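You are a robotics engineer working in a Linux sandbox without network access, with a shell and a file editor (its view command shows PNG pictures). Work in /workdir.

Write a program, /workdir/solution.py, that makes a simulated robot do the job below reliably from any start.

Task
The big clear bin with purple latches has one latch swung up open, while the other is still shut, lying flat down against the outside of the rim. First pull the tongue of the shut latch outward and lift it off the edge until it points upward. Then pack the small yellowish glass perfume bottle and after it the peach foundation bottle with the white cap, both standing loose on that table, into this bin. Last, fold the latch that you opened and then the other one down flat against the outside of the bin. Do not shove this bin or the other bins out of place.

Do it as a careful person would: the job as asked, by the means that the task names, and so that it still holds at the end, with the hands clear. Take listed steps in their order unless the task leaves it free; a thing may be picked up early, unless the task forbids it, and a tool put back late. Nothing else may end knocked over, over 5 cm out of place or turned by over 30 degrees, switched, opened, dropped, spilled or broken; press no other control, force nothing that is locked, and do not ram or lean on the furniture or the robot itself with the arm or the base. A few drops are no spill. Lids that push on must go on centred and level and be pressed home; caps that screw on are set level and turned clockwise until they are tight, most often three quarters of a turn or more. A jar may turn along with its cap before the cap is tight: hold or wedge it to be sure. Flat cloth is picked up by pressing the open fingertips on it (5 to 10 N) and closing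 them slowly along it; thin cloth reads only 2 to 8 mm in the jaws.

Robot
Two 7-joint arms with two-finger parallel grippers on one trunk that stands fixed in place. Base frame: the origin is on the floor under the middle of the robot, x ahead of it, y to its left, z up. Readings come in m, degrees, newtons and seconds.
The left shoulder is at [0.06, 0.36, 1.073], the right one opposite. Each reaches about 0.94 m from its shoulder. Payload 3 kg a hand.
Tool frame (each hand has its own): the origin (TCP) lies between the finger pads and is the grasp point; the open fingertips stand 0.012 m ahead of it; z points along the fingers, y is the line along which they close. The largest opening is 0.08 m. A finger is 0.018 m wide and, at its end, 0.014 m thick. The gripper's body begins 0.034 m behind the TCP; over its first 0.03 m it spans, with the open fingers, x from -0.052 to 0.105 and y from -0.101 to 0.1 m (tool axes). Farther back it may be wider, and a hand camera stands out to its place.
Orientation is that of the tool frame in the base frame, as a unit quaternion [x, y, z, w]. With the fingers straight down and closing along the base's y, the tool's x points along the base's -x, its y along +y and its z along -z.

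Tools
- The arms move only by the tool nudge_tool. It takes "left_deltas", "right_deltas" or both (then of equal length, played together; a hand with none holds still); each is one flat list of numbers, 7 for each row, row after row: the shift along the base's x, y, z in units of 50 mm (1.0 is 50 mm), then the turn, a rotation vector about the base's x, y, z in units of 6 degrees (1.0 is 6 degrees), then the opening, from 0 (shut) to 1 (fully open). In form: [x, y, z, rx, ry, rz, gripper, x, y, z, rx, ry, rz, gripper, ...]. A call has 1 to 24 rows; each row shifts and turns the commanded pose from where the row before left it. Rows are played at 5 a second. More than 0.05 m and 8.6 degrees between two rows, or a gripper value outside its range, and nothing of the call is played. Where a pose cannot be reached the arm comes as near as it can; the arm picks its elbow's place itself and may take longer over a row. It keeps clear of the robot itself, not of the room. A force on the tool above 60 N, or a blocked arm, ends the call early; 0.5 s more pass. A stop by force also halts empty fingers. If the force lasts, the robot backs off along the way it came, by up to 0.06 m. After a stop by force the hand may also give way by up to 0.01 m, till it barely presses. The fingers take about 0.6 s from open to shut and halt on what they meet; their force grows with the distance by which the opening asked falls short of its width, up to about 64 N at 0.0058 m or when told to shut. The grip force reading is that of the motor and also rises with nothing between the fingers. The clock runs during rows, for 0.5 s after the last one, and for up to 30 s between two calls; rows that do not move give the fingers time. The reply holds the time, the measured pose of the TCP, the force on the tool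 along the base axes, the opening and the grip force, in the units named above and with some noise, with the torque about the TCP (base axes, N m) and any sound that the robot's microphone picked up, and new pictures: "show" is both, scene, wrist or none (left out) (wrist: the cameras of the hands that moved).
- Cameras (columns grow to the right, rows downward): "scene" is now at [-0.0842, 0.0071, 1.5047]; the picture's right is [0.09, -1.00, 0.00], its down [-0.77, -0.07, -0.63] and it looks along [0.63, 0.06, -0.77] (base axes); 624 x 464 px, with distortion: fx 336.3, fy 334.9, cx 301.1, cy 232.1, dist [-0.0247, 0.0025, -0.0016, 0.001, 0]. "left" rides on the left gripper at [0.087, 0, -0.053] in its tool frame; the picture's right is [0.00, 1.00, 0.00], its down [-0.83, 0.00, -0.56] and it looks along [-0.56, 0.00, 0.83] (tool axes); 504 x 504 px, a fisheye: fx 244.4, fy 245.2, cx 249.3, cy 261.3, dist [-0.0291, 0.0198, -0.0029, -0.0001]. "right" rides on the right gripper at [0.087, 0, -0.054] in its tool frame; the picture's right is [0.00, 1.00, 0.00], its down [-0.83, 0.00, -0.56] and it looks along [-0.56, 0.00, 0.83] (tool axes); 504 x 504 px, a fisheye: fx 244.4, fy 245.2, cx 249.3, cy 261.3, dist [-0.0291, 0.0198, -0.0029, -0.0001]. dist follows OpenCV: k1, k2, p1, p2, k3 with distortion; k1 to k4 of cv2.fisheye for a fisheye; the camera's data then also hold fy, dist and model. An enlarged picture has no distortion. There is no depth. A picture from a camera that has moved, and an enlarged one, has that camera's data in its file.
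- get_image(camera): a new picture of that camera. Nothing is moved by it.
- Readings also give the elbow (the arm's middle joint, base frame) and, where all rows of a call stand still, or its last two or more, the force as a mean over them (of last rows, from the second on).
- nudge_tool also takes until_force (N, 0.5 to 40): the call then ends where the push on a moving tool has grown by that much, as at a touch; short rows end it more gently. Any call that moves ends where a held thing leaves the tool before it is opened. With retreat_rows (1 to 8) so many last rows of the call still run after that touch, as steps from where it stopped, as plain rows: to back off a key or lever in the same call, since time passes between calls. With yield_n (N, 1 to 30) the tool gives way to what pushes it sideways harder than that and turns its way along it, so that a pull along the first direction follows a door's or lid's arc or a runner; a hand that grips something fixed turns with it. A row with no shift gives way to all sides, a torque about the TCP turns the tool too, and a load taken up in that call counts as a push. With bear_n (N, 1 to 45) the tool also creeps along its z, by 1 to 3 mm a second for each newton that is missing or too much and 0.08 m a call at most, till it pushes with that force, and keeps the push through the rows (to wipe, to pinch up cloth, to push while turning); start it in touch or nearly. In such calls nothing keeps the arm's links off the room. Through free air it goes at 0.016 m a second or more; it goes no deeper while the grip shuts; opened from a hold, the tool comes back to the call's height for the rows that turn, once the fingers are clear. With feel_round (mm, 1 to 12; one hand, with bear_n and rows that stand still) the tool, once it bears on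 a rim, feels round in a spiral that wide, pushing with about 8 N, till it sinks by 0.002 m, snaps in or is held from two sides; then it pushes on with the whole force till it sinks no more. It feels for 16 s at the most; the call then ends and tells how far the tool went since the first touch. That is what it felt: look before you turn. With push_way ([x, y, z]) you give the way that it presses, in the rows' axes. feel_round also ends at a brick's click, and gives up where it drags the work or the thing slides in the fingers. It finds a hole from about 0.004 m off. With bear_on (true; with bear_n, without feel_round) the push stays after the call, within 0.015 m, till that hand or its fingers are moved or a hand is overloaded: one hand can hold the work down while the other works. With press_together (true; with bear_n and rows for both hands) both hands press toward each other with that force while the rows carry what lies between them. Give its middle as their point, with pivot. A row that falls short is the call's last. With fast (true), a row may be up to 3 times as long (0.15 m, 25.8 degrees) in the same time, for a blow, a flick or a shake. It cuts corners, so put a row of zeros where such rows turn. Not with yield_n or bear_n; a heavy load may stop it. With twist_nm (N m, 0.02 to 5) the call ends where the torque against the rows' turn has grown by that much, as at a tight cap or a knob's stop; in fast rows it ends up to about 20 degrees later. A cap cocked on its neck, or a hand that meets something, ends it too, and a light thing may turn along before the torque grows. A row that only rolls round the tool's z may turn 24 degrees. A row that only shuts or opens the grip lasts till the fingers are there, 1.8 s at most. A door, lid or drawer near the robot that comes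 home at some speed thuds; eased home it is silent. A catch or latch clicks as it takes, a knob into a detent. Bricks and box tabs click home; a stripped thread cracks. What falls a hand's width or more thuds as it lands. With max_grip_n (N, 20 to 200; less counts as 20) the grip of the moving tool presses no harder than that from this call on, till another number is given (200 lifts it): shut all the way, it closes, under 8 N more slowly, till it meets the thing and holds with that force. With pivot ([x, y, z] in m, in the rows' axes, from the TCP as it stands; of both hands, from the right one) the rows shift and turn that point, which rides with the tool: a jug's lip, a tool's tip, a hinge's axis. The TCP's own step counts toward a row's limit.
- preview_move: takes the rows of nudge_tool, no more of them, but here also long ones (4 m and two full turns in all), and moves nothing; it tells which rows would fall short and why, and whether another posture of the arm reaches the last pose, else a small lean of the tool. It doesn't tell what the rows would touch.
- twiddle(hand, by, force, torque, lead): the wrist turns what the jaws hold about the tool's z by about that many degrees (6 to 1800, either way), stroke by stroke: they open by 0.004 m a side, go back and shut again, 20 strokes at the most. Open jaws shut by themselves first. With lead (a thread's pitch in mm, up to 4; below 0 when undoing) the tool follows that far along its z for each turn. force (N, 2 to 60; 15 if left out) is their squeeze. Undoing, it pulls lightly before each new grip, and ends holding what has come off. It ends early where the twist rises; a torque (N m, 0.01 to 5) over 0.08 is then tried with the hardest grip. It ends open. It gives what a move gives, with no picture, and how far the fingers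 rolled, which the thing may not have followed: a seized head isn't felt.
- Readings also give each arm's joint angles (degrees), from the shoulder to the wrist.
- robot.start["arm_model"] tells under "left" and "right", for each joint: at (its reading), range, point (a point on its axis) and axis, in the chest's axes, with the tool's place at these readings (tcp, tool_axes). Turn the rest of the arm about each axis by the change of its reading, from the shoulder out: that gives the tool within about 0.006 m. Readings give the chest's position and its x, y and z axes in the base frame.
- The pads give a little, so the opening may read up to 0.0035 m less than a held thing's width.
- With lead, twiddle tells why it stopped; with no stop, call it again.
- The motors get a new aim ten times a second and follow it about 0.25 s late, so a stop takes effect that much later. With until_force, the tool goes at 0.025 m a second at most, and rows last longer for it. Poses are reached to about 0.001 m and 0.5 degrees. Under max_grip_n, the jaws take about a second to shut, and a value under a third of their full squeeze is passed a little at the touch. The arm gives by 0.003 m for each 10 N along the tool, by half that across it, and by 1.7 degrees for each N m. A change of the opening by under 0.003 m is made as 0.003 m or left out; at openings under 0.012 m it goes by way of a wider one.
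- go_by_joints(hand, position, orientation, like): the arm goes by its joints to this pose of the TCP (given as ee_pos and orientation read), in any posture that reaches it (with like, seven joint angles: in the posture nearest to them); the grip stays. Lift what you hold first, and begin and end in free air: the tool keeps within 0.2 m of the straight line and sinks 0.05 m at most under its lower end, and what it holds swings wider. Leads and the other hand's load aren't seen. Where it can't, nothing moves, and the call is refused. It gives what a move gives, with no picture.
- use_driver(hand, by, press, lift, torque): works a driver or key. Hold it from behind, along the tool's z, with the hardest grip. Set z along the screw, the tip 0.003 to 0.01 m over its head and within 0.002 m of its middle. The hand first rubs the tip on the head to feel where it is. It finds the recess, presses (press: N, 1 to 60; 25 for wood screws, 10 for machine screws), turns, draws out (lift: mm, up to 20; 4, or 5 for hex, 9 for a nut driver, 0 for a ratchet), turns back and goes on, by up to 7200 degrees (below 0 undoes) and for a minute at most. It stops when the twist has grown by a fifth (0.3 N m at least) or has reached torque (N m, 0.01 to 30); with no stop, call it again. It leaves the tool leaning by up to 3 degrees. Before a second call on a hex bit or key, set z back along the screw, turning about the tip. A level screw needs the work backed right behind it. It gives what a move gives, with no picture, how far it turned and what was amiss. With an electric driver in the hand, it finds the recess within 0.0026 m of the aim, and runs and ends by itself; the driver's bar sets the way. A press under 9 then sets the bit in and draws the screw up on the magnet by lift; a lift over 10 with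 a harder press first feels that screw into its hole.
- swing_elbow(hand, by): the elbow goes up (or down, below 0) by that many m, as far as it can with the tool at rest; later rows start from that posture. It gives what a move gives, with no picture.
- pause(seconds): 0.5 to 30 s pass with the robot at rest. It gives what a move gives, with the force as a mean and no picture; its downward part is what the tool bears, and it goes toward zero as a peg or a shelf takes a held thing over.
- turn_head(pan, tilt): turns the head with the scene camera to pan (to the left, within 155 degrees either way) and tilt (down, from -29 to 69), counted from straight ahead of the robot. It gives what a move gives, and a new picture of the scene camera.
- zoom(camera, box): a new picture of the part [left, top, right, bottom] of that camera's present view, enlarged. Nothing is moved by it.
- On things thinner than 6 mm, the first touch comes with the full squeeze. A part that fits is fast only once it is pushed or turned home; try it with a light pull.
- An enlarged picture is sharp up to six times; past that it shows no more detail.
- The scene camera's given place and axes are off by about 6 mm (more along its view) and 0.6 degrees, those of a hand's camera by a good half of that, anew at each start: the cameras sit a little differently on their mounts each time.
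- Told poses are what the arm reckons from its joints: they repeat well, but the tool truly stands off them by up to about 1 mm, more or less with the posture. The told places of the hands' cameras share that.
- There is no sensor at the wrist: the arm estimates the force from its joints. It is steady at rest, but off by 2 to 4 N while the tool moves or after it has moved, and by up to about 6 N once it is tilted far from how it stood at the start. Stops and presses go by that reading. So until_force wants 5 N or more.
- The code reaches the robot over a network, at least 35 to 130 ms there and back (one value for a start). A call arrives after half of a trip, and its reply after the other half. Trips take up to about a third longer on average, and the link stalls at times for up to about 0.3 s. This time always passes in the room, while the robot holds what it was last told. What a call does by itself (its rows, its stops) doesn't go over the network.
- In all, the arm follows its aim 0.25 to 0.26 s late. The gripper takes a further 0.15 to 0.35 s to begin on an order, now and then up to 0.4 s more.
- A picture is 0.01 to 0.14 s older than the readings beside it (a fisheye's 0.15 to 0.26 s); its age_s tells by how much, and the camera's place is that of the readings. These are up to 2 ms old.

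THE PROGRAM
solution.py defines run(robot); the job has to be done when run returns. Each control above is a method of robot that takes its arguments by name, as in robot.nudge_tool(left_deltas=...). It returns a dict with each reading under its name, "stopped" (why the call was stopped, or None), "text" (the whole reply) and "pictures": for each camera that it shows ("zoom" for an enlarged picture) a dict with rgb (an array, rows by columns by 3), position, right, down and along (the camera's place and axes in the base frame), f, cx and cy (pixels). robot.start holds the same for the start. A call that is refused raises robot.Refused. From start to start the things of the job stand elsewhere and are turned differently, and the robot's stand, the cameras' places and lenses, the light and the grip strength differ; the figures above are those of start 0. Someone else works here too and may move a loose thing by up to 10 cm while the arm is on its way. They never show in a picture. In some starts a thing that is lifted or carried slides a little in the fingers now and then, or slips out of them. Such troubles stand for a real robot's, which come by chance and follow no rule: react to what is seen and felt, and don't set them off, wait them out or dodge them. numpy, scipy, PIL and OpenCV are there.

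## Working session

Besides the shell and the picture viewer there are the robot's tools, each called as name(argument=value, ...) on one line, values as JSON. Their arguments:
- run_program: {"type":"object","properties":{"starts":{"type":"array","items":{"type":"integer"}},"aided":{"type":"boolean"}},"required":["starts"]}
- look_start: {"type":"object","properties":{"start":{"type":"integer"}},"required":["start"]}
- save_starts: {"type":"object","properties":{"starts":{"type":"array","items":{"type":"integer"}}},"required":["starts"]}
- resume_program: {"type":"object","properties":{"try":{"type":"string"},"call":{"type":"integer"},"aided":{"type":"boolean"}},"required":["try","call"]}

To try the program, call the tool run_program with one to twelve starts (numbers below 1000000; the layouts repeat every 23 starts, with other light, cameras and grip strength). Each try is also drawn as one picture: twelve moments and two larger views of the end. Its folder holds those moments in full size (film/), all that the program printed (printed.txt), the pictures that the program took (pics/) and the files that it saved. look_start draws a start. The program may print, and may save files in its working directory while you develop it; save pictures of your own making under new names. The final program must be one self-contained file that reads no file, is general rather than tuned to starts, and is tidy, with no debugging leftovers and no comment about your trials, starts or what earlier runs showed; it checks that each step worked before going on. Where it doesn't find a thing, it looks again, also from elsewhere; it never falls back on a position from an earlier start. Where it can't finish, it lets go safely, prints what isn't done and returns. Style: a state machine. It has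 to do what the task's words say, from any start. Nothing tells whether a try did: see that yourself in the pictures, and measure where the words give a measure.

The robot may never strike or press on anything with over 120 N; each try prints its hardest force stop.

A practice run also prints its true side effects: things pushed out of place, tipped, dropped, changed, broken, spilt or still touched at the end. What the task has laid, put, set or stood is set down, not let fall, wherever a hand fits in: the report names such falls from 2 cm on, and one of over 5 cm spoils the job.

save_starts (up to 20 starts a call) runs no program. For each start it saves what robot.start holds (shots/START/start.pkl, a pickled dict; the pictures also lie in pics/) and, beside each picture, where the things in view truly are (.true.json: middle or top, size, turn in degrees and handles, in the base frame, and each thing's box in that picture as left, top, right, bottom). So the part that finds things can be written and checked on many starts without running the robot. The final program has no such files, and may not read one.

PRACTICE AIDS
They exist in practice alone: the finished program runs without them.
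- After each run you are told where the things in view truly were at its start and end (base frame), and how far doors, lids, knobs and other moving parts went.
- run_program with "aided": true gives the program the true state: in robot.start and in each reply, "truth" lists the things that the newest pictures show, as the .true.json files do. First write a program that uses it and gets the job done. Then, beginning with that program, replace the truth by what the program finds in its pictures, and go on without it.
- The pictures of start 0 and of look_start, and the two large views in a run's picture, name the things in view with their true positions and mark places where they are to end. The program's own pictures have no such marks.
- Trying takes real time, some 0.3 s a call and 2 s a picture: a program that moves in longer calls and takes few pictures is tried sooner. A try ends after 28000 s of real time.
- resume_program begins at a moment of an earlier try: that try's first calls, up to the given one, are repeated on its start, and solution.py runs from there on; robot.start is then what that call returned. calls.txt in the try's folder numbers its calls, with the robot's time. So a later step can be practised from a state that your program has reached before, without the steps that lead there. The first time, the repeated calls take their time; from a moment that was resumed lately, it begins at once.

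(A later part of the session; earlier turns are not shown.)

```bash
cd /workdir && wc -l src/*.py dbg.py && cat src/a_base.py src/b_picture.py src/c_latch.py
```

```text
   76 src/a_base.py
   87 src/b_picture.py
  159 src/c_latch.py
  207 src/d_table.py
   83 src/e_bin.py
  133 src/g_arm.py
  592 src/h_job.py
   69 dbg.py
 1406 total
"""Open the bin's shut latch, pack two bottles into the bin, fold both latches down."""
from collections import Counter
from dataclasses import dataclass, replace
from enum import Enum, auto

import cv2
import numpy as np
from scipy.optimize import least_squares
from scipy.spatial.transform import Rotation

UP = np.array([0.0, 0.0, 1.0])
MM = 0.001

# The bin and its latches.
HINGE_SPAN = 0.376       # from one hinge to the other
HINGE_HEIGHT = 0.177     # over the table
RIM_HEIGHT = 0.180
RIM_WIDTH = 0.014        # from the hinge to the rim's inner edge
BIN_HALF = np.array([0.1285, 0.185])
LATCH_HALF_WIDTH = 0.045
TONGUE_LENGTH = 0.0223
TONGUE_RADIUS = 0.00185
BARREL_RADIUS = 0.00285
CARTON_HALF = np.array([0.0675, 0.026])
CLUTTER_HEIGHT = 0.12    # of the other bins with what is in them

# The hand.
MAX_OPENING = 0.08
FINGERTIP = 0.012        # ahead of the TCP


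class Trouble(Exception):
    """A step did not work out."""


# ---------------------------------------------------------------- geometry

def unit(v):
    v = np.asarray(v, float)
    return v / np.linalg.norm(v, axis=-1, keepdims=True)


def turn(axis, degrees):
    return Rotation.from_rotvec(unit(axis) * degrees, degrees=True).as_matrix()


def level(v):
    return np.asarray(v, float) * [1, 1, 0]


def heading(degrees):
    angle = np.radians(degrees)
    return np.stack([np.cos(angle), np.sin(angle), 0 * angle], -1)


def bearing(v):
    return float(np.degrees(np.arctan2(v[1], v[0])))


def hand_down(ahead, lean=0.0):
    """Tool axes with the fingers down and the camera looking toward `ahead`; `lean` points them that way."""
    x = -unit(level(ahead))
    y = np.cross(-UP, x)
    return turn(y, -lean) @ np.column_stack([x, y, -UP])


def swung(pose, about, axis, degrees):
    """The pose, turned about an axis through a point."""
    spin = turn(axis, degrees)
    return about + spin @ (pose[0] - about), spin @ pose[1]


def raised(pose, height):
    """The pose, moved up to a height if it is under it."""
    place, axes = pose
    return place + max(height - place[2], 0) * UP, axes


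# ---------------------------------------------------------------- pictures

class Picture:
    """A picture with its camera. `mount` (shift, rotation vector) corrects the camera's told pose."""

    def __init__(self, data, mount=np.zeros(6)):
        self.rgb = data['rgb'].astype(np.float32)
        self.focal = np.array([data['f'], data.get('fy', data['f'])])
        self.centre = np.array([data['cx'], data['cy']])
        self.dist = np.asarray(data.get('dist', np.zeros(5)), float)
        self.fisheye = data.get('model') == 'fisheye'
        self.told_eye = np.asarray(data['position'], float)
        self.told_axes = unit([data['right'], data['down'], data['along']]).T
        self.eye, self.axes = self.pose(mount)

    def pose(self, mount):
        return (self.told_eye + self.told_axes @ mount[:3],
                self.told_axes @ Rotation.from_rotvec(mount[3:]).as_matrix())

    def project(self, points):
        """Pixels of points (..., 3); far outside the picture for those the lens cannot see."""
        x, y, z = np.moveaxis((np.asarray(points) - self.eye) @ self.axes, -1, 0)
        r = np.hypot(x, y) + 1e-12
        angle, k = np.arctan2(r, z), self.dist
        if self.fisheye:
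            bent = angle * np.polyval([k[3], k[2], k[1], k[0], 1], angle ** 2)
        else:
            slope = np.tan(np.minimum(angle, 1.2))
            bent = slope * np.polyval([k[4], k[1], k[0], 1], slope ** 2)
        pixels = np.stack([x, y], -1) * (bent / r)[..., None] * self.focal + self.centre
        return np.where((angle < 1.1)[..., None], pixels, -1000.0)

    def local_rays(self, pixels):
        """Directions of pixels (n, 2) in the camera's own axes."""
        matrix = np.array([[self.focal[0], 0, self.centre[0]], [0, self.focal[1], self.centre[1]], [0, 0, 1]])
        pixels = np.asarray(pixels, float).reshape(-1, 1, 2)
        if self.fisheye:
            flat = cv2.fisheye.undistortPoints(pixels, matrix, self.dist[:4])
        else:
            flat = cv2.undistortPoints(pixels, matrix, self.dist)
        return unit(np.column_stack([flat.reshape(-1, 2), np.ones(len(flat))]))

    def rays(self, pixels):
        return self.local_rays(pixels) @ self.axes.T

    def sample(self, layer, points, outside=0.0):
        """Values of a layer of this picture where the points (..., 3) appear."""
        x, y = np.moveaxis(self.project(points), -1, 0)
        seen = (x >= 0) & (y >= 0) & (x < layer.shape[1] - 1) & (y < layer.shape[0] - 1)
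        x, y = np.where(seen, x, 0), np.where(seen, y, 0)
        i, j = y.astype(int), x.astype(int)
        fy, fx = y - i, x - j
        value = ((layer[i, j] * (1 - fx) + layer[i, j + 1] * fx) * (1 - fy)
                 + (layer[i + 1, j] * (1 - fx) + layer[i + 1, j + 1] * fx) * fy)
        return np.where(seen, value, outside)

    def unobstructed(self):
        """A layer that is 1 where neither the lens's rim nor the gripper is in the picture."""
        offsets = (np.dstack(np.indices(self.rgb.shape[:2])[::-1]) - self.centre) / self.focal
        if not self.fisheye:
            return np.ones(offsets.shape[:2])
        between_fingers = np.abs(offsets[..., 0]) < 0.24
        return 1.0 * (np.linalg.norm(offsets, axis=2) < 0.95) * (offsets[..., 1] < 0.27 + 0.3 * between_fingers)

    def cast(self):
        """The typical red, green and blue of the picture, as shares of its green."""
        pixels = self.rgb[::4, ::4].reshape(-1, 3) + 6
        pixels = pixels[pixels.max(1) >= min(36, pixels.max())]
        return np.median(pixels / pixels[:, 1:2], axis=0)

    def tints(self, blur=0.7):
        """Layers of log(red / green), log(blue / green) and log(green)."""
        red, green, blue = cv2.split(np.log(cv2.GaussianBlur(self.rgb, (0, 0), blur) + 6))
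        return np.dstack([red - green, blue - green, green])


def blobs(mask, least_area):
    """The connected parts of a mask, each as a mask of its own."""
    count, labels, stats, _ = cv2.connectedComponentsWithStats(mask.astype(np.uint8))
    return [labels == i for i in range(1, count) if stats[i, cv2.CC_STAT_AREA] >= least_area]


def centroid(mask):
    return np.array([columns.mean(), rows.mean()])


# ---------------------------------------------------------------- finding the latches

@dataclass
class Latch:
    hinge: np.ndarray    # middle of the hinge
    out: np.ndarray      # level, away from the bin
    angle: float         # 0: shut, hanging down; 180: open, pointing up

    @property
    def ahead(self):
        """Along the hinge, away from the robot."""
        along = np.cross(self.out, UP)
        return along if along @ self.hinge > 0 else -along

    def at(self, out, up):
        return self.hinge + out * self.out + up * UP

    def tongue(self, radius, angle=None):
        angle = np.radians(self.angle if angle is None else angle)
        return self.at(radius * np.sin(angle), -radius * np.cos(angle))

    def hand(self, dip):
        """Tool axes that point at the bin, `dip` degrees under the level, the camera along the hinge."""
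        z = -np.cos(np.radians(dip)) * self.out - np.sin(np.radians(dip)) * UP
        return np.column_stack([-self.ahead, np.cross(z, -self.ahead), z])

    def view(self, dip, swing):
        """A pose that shows the latch; `swing` turns the camera to the outside of the bin."""
        axes = turn(np.cross(-self.ahead, self.out), swing) @ self.hand(dip)
        return self.hinge - 0.075 * axes[:, 2] + 0.06 * np.cos(np.radians(dip)) * UP, axes

    def finger_at(self, out, up, dip, opening=MAX_OPENING):
        """The pose that puts the end of the outer finger's pad so many mm from the hinge."""
        axes = self.hand(dip)
        inward = axes[:, 1] * np.sign(axes[:, 1] @ (UP - self.out))
        return self.at(out * MM, up * MM) + inward * opening / 2 - FINGERTIP * axes[:, 2], axes

    def readings(self):
        """The latch, and the same outline read end for end if a latch can stand so."""
        other = Latch(self.tongue(TONGUE_LENGTH - BARREL_RADIUS), self.out, (self.angle + 270) % 360 - 90)
        return [self, other] if abs(other.angle - 90) < 110 else [self]

    def hull(self):
        a = np.linspace(0, 2 * np.pi, 12, endpoint=False)[:, None]
        ring = np.cos(a) * self.out + np.sin(a) * UP
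        section = np.vstack([self.hinge + BARREL_RADIUS * ring,
                             self.tongue(TONGUE_LENGTH - TONGUE_RADIUS) + TONGUE_RADIUS * ring])
        side = LATCH_HALF_WIDTH * np.cross(self.out, UP)
        return np.vstack([section - side, section + side])


def purple_layer(picture):
    """How purple each pixel is, against the picture's overall colour cast."""
    tints, cast = picture.tints(), np.log(picture.cast())
    red, blue = tints[..., 0] - cast[0], tints[..., 1] - cast[2]
    return np.minimum(red, blue) - 0.5 * np.maximum(red - 2 * blue, 0)


def find_latch_pair(pictures):
    """Rough places of two purple things a bin's length apart, or None."""
    eyes, rays, weights, owners = [], [], [], []
    for index, picture in enumerate(pictures):
        purple = purple_layer(picture)
        parts = [(np.sum(purple[part] - 0.1), part) for part in blobs(purple > 0.13, 10)]
        for strength, part in sorted(parts, key=lambda item: -item[0])[:8]:
            ray = picture.rays(centroid(part))[0]
            if ray[2] < -0.2:
                eyes.append(picture.eye)
                rays.append(ray)
                weights.append(min(1.0, np.sqrt(strength / 15)))
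                owners.append(index)
    if len(rays) < 3:
        return None
    eyes, rays, weights, owners = map(np.array, (eyes, rays, weights, owners))
    best, pair = 1.5, None
    for z in np.arange(0.75, 1.1, 0.004):
        points = eyes + rays * ((z - eyes[:, 2]) / rays[:, 2])[:, None]
        apart = np.linalg.norm(points[:, None] - points[None], axis=2)
        votes = weights * np.exp(-(apart / 0.025) ** 2)
        middles = votes @ points / votes.sum(1)[:, None]
        support = sum(votes[:, owners == index].max(1) for index in set(owners))
        support = support * (np.linalg.norm(level(middles), axis=1) < 1.2)
        span = np.linalg.norm(middles[:, None] - middles[None], axis=2)
        score = 2 * np.sqrt(np.outer(support, support)) * np.exp(-((span - HINGE_SPAN) / 0.03) ** 2)
        i, j = np.unravel_index(np.argmax(score), score.shape)
        if score[i, j] > best:
            best, pair = score[i, j], (middles[i], middles[j])
    return pair


def latch_outline(picture, near, within):
    """Camera-frame rays around the largest purple patch that lies toward a point, or None."""
    purple = purple_layer(picture)
    patches = cv2.morphologyEx((purple > 0.12).astype(np.uint8), cv2.MORPH_OPEN, np.ones((3, 3)))
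    parts = blobs(cv2.morphologyEx(patches, cv2.MORPH_CLOSE, np.ones((7, 7))), 150)
    parts = [part for part in parts if np.percentile(purple[part], 80) > 0.22
             and np.linalg.norm(np.cross(picture.rays(centroid(part))[0], near - picture.eye)) < within]
    if not parts:
        return None
    part = max(parts, key=lambda p: purple[p].sum())
    red, green, blue = cv2.split(cv2.GaussianBlur(picture.rgb, (0, 0), 0.8) / picture.cast())
    chroma = (red + blue) / 2 - green
    chroma *= cv2.dilate(part.astype(np.uint8), np.ones((3, 3))) / np.median(chroma[part])
    fine = cv2.resize(chroma, None, fx=3, fy=3) > 0.5
    fine = cv2.morphologyEx(fine.astype(np.uint8), cv2.MORPH_OPEN, np.ones((5, 5)))
    if not fine.any():
        return None
    return picture.local_rays((cv2.convexHull(cv2.findNonZero(fine)) - 1) / 3)


def fit_latch(sightings, guess, height_doubt, mount, calibrate):
    """Fit the latch's hull to its outlines in some pictures; with `calibrate` the camera's mount too.

    Outline and hull are compared by how far they extend in each of many directions.
    Returns the latch, the mount and each picture's typical misfit in pixels.
    """
    a = np.linspace(0, 2 * np.pi, 24, endpoint=False)
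    views = []
    for picture, rays in sightings:
        along = unit(rays.mean(0))
        first = np.linalg.svd(rays - rays @ along[:, None] * along)[2][0]
        fan = np.outer(first, np.cos(a)) + np.outer(np.cross(along, first), np.sin(a))
        views.append((picture, along, fan, (rays @ fan / (rays @ along)[:, None]).max(0)))

    def unpack(x):
        latch = Latch(guess.hinge + x[:3] * MM, heading(bearing(guess.out) + x[3]), x[4])
        return latch, np.concatenate([x[6:9] * MM, np.radians(x[9:12])]) if calibrate else mount

    def misfit(x):
        latch, trial = unpack(x)
        hull, errors = latch.hull(), []
        for picture, along, fan, extent in views:
            eye, axes = picture.pose(trial)
            rays = (hull - eye) @ axes
            errors.append(((rays @ fan / (rays @ along)[:, None]).max(0) - extent) * picture.focal[0] + x[5])
        return np.array(errors)

    def cost(x):
        return np.concatenate([*misfit(x), x[:3] / 100, [x[3] / 20, x[5]], x[6:9] / 2, x[9:12] / 0.2])

    extra = np.concatenate([mount[:3] / MM, np.degrees(mount[3:])]) if calibrate else []
    fits = [least_squares(cost, np.concatenate([[0, 0, 0, 0, angle, 0], extra]), loss='soft_l1', max_nfev=40)
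            for angle in (0.0, 90.0, 180.0)]
    x = min(fits, key=lambda fit: (abs(fit.x[2]) * MM > height_doubt, fit.cost)).x
    return *unpack(x), np.abs(misfit(x)).mean(1)


def measure_latch(pictures, guess, height_doubt, mount, calibrate):
    """The latch and the camera's mount, from those pictures that agree on them."""
    sightings = [(picture, latch_outline(picture, guess.hinge, 0.08)) for picture in pictures]
    sightings = [(picture, rays) for picture, rays in sightings if rays is not None]
    while len(sightings) >= (4 if calibrate else 2):
        latch, fitted, misfits = fit_latch(sightings, guess, height_doubt, mount, calibrate)
        if misfits.max() < 1.3 and abs(latch.hinge[2] - guess.hinge[2]) < height_doubt:
            return latch, fitted
        sightings.pop(int(np.argmax(misfits)))
    raise Trouble('the latch is not seen clearly')
```

```bash
cd /workdir && cat src/d_table.py src/e_bin.py
```

```text
# ---------------------------------------------------------------- finding the bottles and free places

# Colours: ranges of log(red / green), log(blue / green) and log(green), against the table's.
TABLE_COLOUR = (-0.04, 0.04), (-0.08, 0.06), (-0.5, 0.3)
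OLIVE = (-0.05, 0.15), (-0.6, -0.2), (-0.1, 1.05)
PEACH = (0.15, 0.36), (-0.22, 0.0), (0.25, 1.3)
WHITE = (-0.09, 0.08), (-0.07, 0.22), (0.65, 3.0)
SILVER = (-0.09, 0.08), (-0.08, 0.22), (0.4, 3.0)
COLOUR_SLACK = 0.08, 0.08, 0.2


@dataclass(frozen=True)
class Kind:
    """What a bottle looks like. Heights count from its base."""
    name: str
    radius: float
    height: float
    band: tuple          # the coloured part: from, to, radius
    colour: tuple
    cap_from: float
    cap_colour: tuple
    grip_height: float


PERFUME = Kind('perfume bottle', 0.0185, 0.09, (0.004, 0.057, 0.015), OLIVE, 0.066, SILVER, 0.079)
FOUNDATION = Kind('foundation bottle', 0.0175, 0.118, (0.0, 0.085, 0.0175), PEACH, 0.085, WHITE, 0.099)


@dataclass
class Bottle:
    kind: Kind
    base: np.ndarray
    axis: np.ndarray

    @property
    def standing(self):
        return self.axis[2] > 0.5

    @property
    def middle(self):
        return self.base + self.axis * self.kind.height / 2


class TableView:
    """A picture whose colours are judged against the dark table's; `points` lie mostly on bare table."""

    def __init__(self, picture, points):
        self.picture = picture
        self.sample = picture.sample
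        self.usable = picture.unobstructed()
        tints = picture.tints()
        points = points[self.sample(self.usable, points) > 0.99]
        seen = np.column_stack([self.sample(tints[..., i], points) for i in range(3)])
        if len(seen) < 30:
            seen = tints[self.usable > 0]
        dark = np.sort(seen[:, 2])[len(seen) // 5]
        self.tints = tints - np.median(seen[np.abs(seen[:, 2] - dark) < 0.25], axis=0)
        self.layers = {}

    def match(self, colour, points):
        """How well the picture shows a colour at the points, from 0 to 1."""
        if colour not in self.layers:
            low, high = np.transpose(colour)
            fits = np.minimum(self.tints - low, high - self.tints) / COLOUR_SLACK + 1
            self.layers[colour] = np.clip(fits, 0, 1).min(2) * self.usable
        return self.sample(self.layers[colour], points)


def grid(centre, half, step):
    steps = np.arange(-round(half / step), round(half / step) + 1) * step
    return centre + np.stack(np.broadcast_arrays(steps[:, None], steps, 0), -1)


def bottle_evidence(view, kind, bases, axes, on_table):
    """For each trial place of a bottle: how well a view bears it out, and how much that view can tell."""
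    low, high, radius = kind.band
    sight = view.picture.eye - (bases + axes * (low + high) / 2)
    distance = np.linalg.norm(sight, axis=1)
    side = np.cross(axes, sight) + 1e-9
    slant = np.linalg.norm(side, axis=1) / distance
    side = unit(side)
    frame = np.stack([axes, side, np.cross(side, axes)], 1)

    def share(colour, heights, offsets):
        """Mean match over points on the near side of the bottle, or beside it."""
        local = [(h, s, np.sqrt(max(radius ** 2 - s ** 2, 0))) for h in heights for s in offsets]
        return view.match(colour, bases[:, None] + np.array(local) @ frame).mean(1)

    heights = np.linspace(low + 0.004, high - 0.004, 6)
    middle = (-radius / 2, 0, radius / 2)
    flanks = [sign * np.array([radius + 0.003, radius + 0.009]) for sign in (-1, 1)]
    inside = share(kind.colour, heights, (0.003 - radius, *middle, radius - 0.003))
    beside = np.maximum(*(share(kind.colour, heights, flank) for flank in flanks))
    beyond = share(kind.colour, (low - 0.005, high + 0.005), middle)
    cap = share(kind.cap_colour, (kind.cap_from + 0.007, kind.height - 0.005), middle)
    score = (inside - 0.8 * beside - 0.3 * beyond) * (0.7 + 0.3 * cap)
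    if on_table:
        bare = np.maximum(*(share(TABLE_COLOUR, heights[:3], 1.4 * flank) for flank in flanks))
        score *= 0.4 + 0.6 * bare
    ends = bases[:, None] + np.array([[low], [high]]) * axes[:, None]
    weight = view.sample(view.usable, ends).min(1) * np.clip(2.5 * slant - 0.4, 0, 1) / distance
    return score, weight


def bottle_scores(views, kind, bases, axes, on_table=True):
    scores, weights = np.swapaxes([bottle_evidence(view, kind, bases, axes, on_table) for view in views], 0, 1)
    return (scores * weights).sum(0) / (weights.sum(0) + 0.3)


def find_bottle(views, kind, places, on_table=True, standing=(True, False)):
    """The bottle of a kind, standing or lying at one of the places, and how sure that is (up to 1)."""
    low, high, _ = kind.band
    middle = (low + high) / 2

    def poses(trials, upright):
        """Bases and axes for rows of x, y and bearing."""
        feet = np.column_stack([trials[:, :2], np.full(len(trials), places[0, 2])])
        if upright:
            return feet, np.tile(UP, (len(trials), 1))
        axes = heading(trials[:, 2])
        return feet + kind.radius * UP - middle * axes, axes

    def best(trials, upright):
        scores = bottle_scores(views, kind, *poses(trials, upright), on_table)
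        return trials[np.argmax(scores)], scores.max()

    found, sure = None, 0.0
    for upright in standing:
        lifted = places + (middle if upright else kind.radius) * UP
        likely = sum(view.match(kind.colour, lifted) for view in views)
        if on_table:
            ring = lifted[:, None] + 0.035 * heading(np.arange(0, 360, 45))
            near = likely > 0.3
            likely[near] *= 0.2 + sum(view.match(TABLE_COLOUR, ring[near]).mean(1) for view in views)
        picked = places[np.argsort(-likely)[:1500 if upright else 300]]
        bearings = [0] if upright else range(0, 360, 15)
        trial, score = best(np.array([(*place[:2], b) for place in picked for b in bearings]), upright)
        for step in (0.002, 0.0007):
            shifts = grid(np.zeros(3), 3 * step, step).reshape(-1, 3)
            spins = [0] if upright else np.arange(-3, 4) * step * 1500
            trial, score = best(np.vstack([trial + shifts + spin * UP for spin in spins]), upright)
        if score > sure + (0 if upright else 0.05):
            (base,), (axis,) = poses(trial[None], upright)
            found, sure = Bottle(kind, base, axis), score
    return found, sure


class TableMap:
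    """Where the table has been seen to be bare."""

    CELL = 0.01

    def __init__(self, around):
        self.around = around
        self.cells = grid(around, 1.0, self.CELL)
        self.bare = np.zeros(self.cells.shape[:2], np.uint8)

    def view(self, picture):
        known = self.cells[self.room() > 0.03]
        return TableView(picture, known if len(known) > 100 else grid(self.around, 0.25, self.CELL).reshape(-1, 3))

    def add(self, view):
        bare = (view.match(TABLE_COLOUR, self.cells) > 0.6).astype(np.uint8)
        self.bare |= cv2.morphologyEx(bare, cv2.MORPH_OPEN, np.ones((4, 4)))

    def clutter(self):
        """Cells that belong to anything wider than a bottle, or lie off the table."""
        return cv2.morphologyEx(1 - self.bare, cv2.MORPH_OPEN, np.ones((7, 7)))

    def room(self):
        """For each cell, how far the bare table extends around it."""
        return cv2.distanceTransform(1 - self.clutter(), cv2.DIST_L2, 5) * self.CELL


def find_cartons(pictures, centre, axes):
    """Middles of the tops of the flat pale cartons that lie in the bin: level places to stand a bottle on."""
    step = 0.002
    u, v = (np.arange(0.01 - half, half - 0.01, step) for half in BIN_HALF)
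    floor = centre + u[:, None, None] * axes[:, 0] + v[:, None] * axes[:, 1]

    def paleness(picture, height):
        green = picture.sample(picture.rgb[..., 1], floor + height * UP)
        usual, bright = np.percentile(green, [50, 93])
        return np.clip(2.5 * (green - usual) / (bright - usual + 1) - 0.75, 0, 1)

    heights = np.arange(0.01, 0.075, 0.003)
    stacks = [np.array([paleness(picture, height) for picture in pictures]) for height in heights]
    index = np.argmax([stack.min(0).sum() / (stack.max(0).sum() + 1) for stack in stacks])
    pale = stacks[index].min(0).astype(np.float32)

    offsets = grid(np.zeros(3), 0.08, step)
    bearings = np.arange(0, 180, 3)
    fits = []
    for degrees in bearings:
        beyond = (np.abs(offsets @ turn(UP, degrees))[..., :2] - CARTON_HALF).max(2)
        face, edge, surround = beyond < 0, (beyond < 0) & (beyond > -0.008), (beyond > 0) & (beyond < 0.008)
        kernel = 0.5 * face / face.sum() + 0.5 * edge / edge.sum() - 0.7 * surround / surround.sum()
        fits.append(cv2.filter2D(pale, -1, kernel, borderType=cv2.BORDER_CONSTANT))
    fits, cartons = np.array(fits), []
    while fits.max() > 0.55:
        k, i, j = np.unravel_index(np.argmax(fits), fits.shape)
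        cartons.append(floor[i, j] + heights[index] * UP)
        apart = np.abs((floor - floor[i, j]) @ axes @ turn(UP, bearings[k]))[..., :2]
        fits[:, (apart < 1.8 * CARTON_HALF).all(2)] = 0
    return cartons


# ---------------------------------------------------------------- room for the hand

class Bin:
    """The big bin, placed by its latches: first the one that was shut, then the other."""

    def __init__(self, latches):
        self.latches = list(latches)

    @property
    def centre(self):
        """The middle of its floor, on the table."""
        return (self.latches[0].hinge + self.latches[1].hinge) / 2 - HINGE_HEIGHT * UP

    @property
    def axes(self):
        along = unit(level(self.latches[1].hinge - self.latches[0].hinge))
        return np.column_stack([np.cross(along, UP), along, UP])

    def latch(self, index):
        """A latch, lined up with the bin's length."""
        return replace(self.latches[index], out=self.axes[:, 1] * (1 if index else -1))

    def covers(self, points, margin=0.0):
        return (np.abs((points - self.centre) @ self.axes[:, :2]) < BIN_HALF + margin).all(-1)

    def obstacles(self):
        """Points on the walls, outside and inside, and on the latches."""
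        square = np.linspace(-1, 1, 40)
        outline = np.array([(s, t)[::order] for s in square for t in (-1, 1) for order in (1, -1)])
        rings = [np.column_stack([outline * (BIN_HALF - inset), np.full(len(outline), RIM_HEIGHT - depth)])
                 for depth in np.arange(0, 0.17, 0.02) for inset in (0, RIM_WIDTH + 0.06 * depth)]
        tongues = [latch.tongue(radius) + along * latch.ahead for latch in self.latches
                   for radius in (0, TONGUE_LENGTH) for along in np.linspace(-1, 1, 10) * LATCH_HALF_WIDTH]
        return np.vstack([self.centre + np.vstack(rings) @ self.axes.T, tongues])


def bottle_obstacles(bottle):
    frame = np.linalg.svd(bottle.axis[None])[2]
    ring = bottle.kind.radius * heading(np.arange(0, 360, 45))[:, :2] @ frame[1:]
    return np.vstack([bottle.base + height * bottle.axis + ring for height in np.linspace(0, bottle.kind.height, 8)])


def hand_boxes(opening):
    """The hand as boxes in the tool's axes: from and to along x, y and z."""
    gap = opening / 2
    boxes = [(-0.025, 0.025, -0.102, 0.102, -0.11, -0.034),     # body
             (-0.052, 0.105, -0.035, 0.035, -0.085, -0.046),    # camera and its counterweight
             (-0.05, 0.05, -0.095, 0.095, -0.15, -0.107),       # flange
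             (-0.11, 0.11, -0.11, 0.11, -0.28, -0.148)]         # wrist
    for sign in (-1, 1):
        boxes += [(-0.01, 0.01, *sorted([sign * gap, sign * (gap + 0.015)]), -0.01, FINGERTIP),
                  (-0.012, 0.012, *sorted([sign * gap, sign * (gap + 0.03)]), -0.034, -0.01)]
    return np.reshape(boxes, (-1, 3, 2))


def clearance(pose, points, opening=MAX_OPENING):
    """How far the hand at a pose is from the nearest of the points; below 0 if one is inside it."""
    place, axes = pose
    local = (points[np.linalg.norm(points - place, axis=1) < 0.3] - place) @ axes
    boxes = hand_boxes(opening)
    beyond = np.abs(local[:, None] - boxes.mean(2)) - np.ptp(boxes, axis=2) / 2
    distances = np.linalg.norm(np.maximum(beyond, 0), axis=2) + np.minimum(beyond.max(2), 0)
    return distances.min(initial=0.1)


class Surroundings:
    """What a hand has to keep clear of: the bin and bottles as measured, and other bins as guessed."""

    def __init__(self, big_bin, table, bottles):
        self.known = np.vstack([big_bin.obstacles(), *map(bottle_obstacles, bottles)])
        clutter = table.clutter()
        edge = (clutter > 0) & (cv2.distanceTransform(clutter, cv2.DIST_L2, 3) < 8)
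        cells = table.cells[edge & ~big_bin.covers(table.cells, 0.03)]
        self.guessed = np.vstack([cells + height * UP for height in np.linspace(0.03, CLUTTER_HEIGHT, 5)])

    def rate(self, pose, opening=MAX_OPENING):
        """How roomy a pose is, in m; None if the hand would touch something."""
        known, guessed = clearance(pose, self.known, opening), clearance(pose, self.guessed, opening)
        if known < 0.005 or guessed < -0.012:
            return None
        return min(known, 0.02) + min(guessed, 0.015)
```

```bash
cd /workdir && cat src/g_arm.py
```

```text
# ---------------------------------------------------------------- moving an arm

class Arm:
    """One arm. A pose is a pair: the TCP's place and the tool's axes as the columns of a matrix."""

    ROWS_PER_CALL = 24
    REACH_MARGIN = 0.018

    def __init__(self, robot, side):
        self.robot, self.side = robot, side
        self.mount = None
        self.read(robot.start)
        self.aim = self.pose
        self.opening = min(self.width, MAX_OPENING)
        self.camera = (robot.start['pictures'][side]['position'] - self.pose[0]) @ self.pose[1]

        model = robot.start['arm_model'][side]
        joints, finger_axis = np.array(model['point']), np.array(model['tool_axes'][2])
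        self.shoulder = robot.start['chest position'] + joints[0] @ np.array(robot.start['chest axes'])
        self.length = np.linalg.norm(joints[3] - joints[0]) + np.linalg.norm(joints[5] - joints[3])
        wrist_to_tcp = np.array(model['tcp']) - joints[5]
        self.wrist_back = wrist_to_tcp @ finger_axis
        self.wrist_aside = np.linalg.norm(np.cross(wrist_to_tcp, finger_axis))
        self.rest = self.shoulder + [0.24, 0.26 * np.sign(self.shoulder[1]), 0.15], hand_down([1, 0, 0])

    def read(self, reply):
        self.reply = reply
        self.pose = (np.array(reply[f'{self.side}_ee_pos'], float),
                     Rotation.from_quat(reply[f'{self.side}_orientation']).as_matrix())
        self.width = reply[f'{self.side}_width']

    def toward(self, point, swing=0.0):
        """The level direction from the shoulder to a point, turned by some degrees."""
        return heading(bearing(point - self.shoulder) + swing)

    def spare_reach(self, pose):
        """How far the arm is from being stretched at a pose."""
        place, axes = pose
        flange = (place - self.wrist_back * axes[:, 2] - self.shoulder) @ axes
        return self.length - np.hypot(flange[2], np.hypot(*flange[:2]) - self.wrist_aside)

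    def reaches(self, *poses):
        return all(self.spare_reach(pose) >= self.REACH_MARGIN for pose in poses)

    def leaned(self, pose, about):
        """The pose, swung about a point toward the shoulder as far as it takes to reach it."""
        axis = np.cross(pose[1][:, 2], about - self.shoulder)
        poses = [swung(pose, about, axis, degrees) for degrees in range(0, 45, 5)]
        return next((pose for pose in poses if self.spare_reach(pose) > 0.025), poses[-1])

    def drawn_in(self, pose):
        """The pose, shifted toward the shoulder as far as it takes to reach it."""
        place, axes = pose
        for _ in range(4):
            place = place - max(self.REACH_MARGIN + 0.001 - self.spare_reach((place, axes)), 0) * self.toward(place)
        return place, axes

    def view_of(self, target, distance, slope, swing):
        """A pose whose camera sees a target along a line `slope` degrees off the vertical."""
        ahead = self.toward(target, swing)
        axes = hand_down(ahead, max(slope - 28, 0))
        eye = target + distance * (np.cos(np.radians(slope)) * UP - np.sin(np.radians(slope)) * ahead)
        return self.drawn_in((eye - axes @ self.camera, axes))

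    def swing_of(self, pose):
        """How far a pose turns the hand from looking away from the shoulder, within what the wrist allows."""
        place, axes = pose
        return (bearing(-axes[:, 0]) - bearing(place - self.shoulder) + 115) % 360 - 115

    def route(self, pose, height):
        """Poses that lead up to a height, across, and down to a pose, without winding up the wrist."""
        first, last = (self.drawn_in(raised(end, height)) for end in (self.aim, pose))
        swings = self.swing_of(first), self.swing_of(last)
        if np.ptp(swings) < 100:
            return [first, last, pose]
        midway = (first[0] + last[0]) / 2
        return [first, self.drawn_in((midway, hand_down(self.toward(midway, np.mean(swings))))), last, pose]

    def rows(self, poses, step, swing):
        rows, (place, axes) = [], self.aim
        for next_place, next_axes in poses:
            shift = next_place - place
            spin = Rotation.from_matrix(next_axes @ axes.T).as_rotvec(degrees=True)
            count = int(np.ceil(max(np.linalg.norm(shift) / step, np.linalg.norm(spin) / swing, 1e-6)))
            rows += [[*shift / count / 0.05, *spin / count / 6, self.opening / MAX_OPENING]] * count
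            place, axes = next_place, next_axes
        return rows

    def deltas(self, rows):
        return {f'{self.side}_deltas': [float(value) for row in rows for value in row]}

    def can_follow(self, poses):
        if not self.reaches(*poses):
            return False
        try:
            reply = self.robot.preview_move(**self.deltas(self.rows(poses, 0.25, 60)))
        except self.robot.Refused:
            return False
        return 'fall short' not in reply['text']

    def follow(self, poses, step=0.04, swing=8.0, settle=0, **options):
        """Go through the poses. False if the move was stopped or fell short."""
        rows = self.rows(poses, step, swing) + [[0] * 6 + [self.opening / MAX_OPENING]] * settle
        for first in range(0, len(rows), self.ROWS_PER_CALL):
            self.read(self.robot.nudge_tool(**self.deltas(rows[first:first + self.ROWS_PER_CALL]), **options))
            if self.reply['stopped'] or 'out of reach' in self.reply['text']:
                self.aim = self.pose
                return False
        self.aim = poses[-1]
        return True

    def go(self, *poses, **options):
        """Go through poses where nothing should stop the hand."""
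        if not self.follow(poses, **options):
            raise Trouble(f'the {self.side} hand did not get through: {self.reply["stopped"] or "out of reach"}')

    def arrive(self, *poses, **options):
        """Go through poses in free air, and count further moves from where the hand is measured to be."""
        self.go(*poses, settle=2, **options)
        self.aim = self.pose

    def shifted(self, by):
        return self.aim[0] + by, self.aim[1]

    def jaws(self, opening, **options):
        self.opening = float(np.clip(opening, 0, MAX_OPENING))
        self.follow([self.aim], settle=2, **options)

    def look(self):
        data = self.robot.get_image(camera=self.side)['pictures'][self.side]
        return Picture(data) if self.mount is None else Picture(data, self.mount)
```

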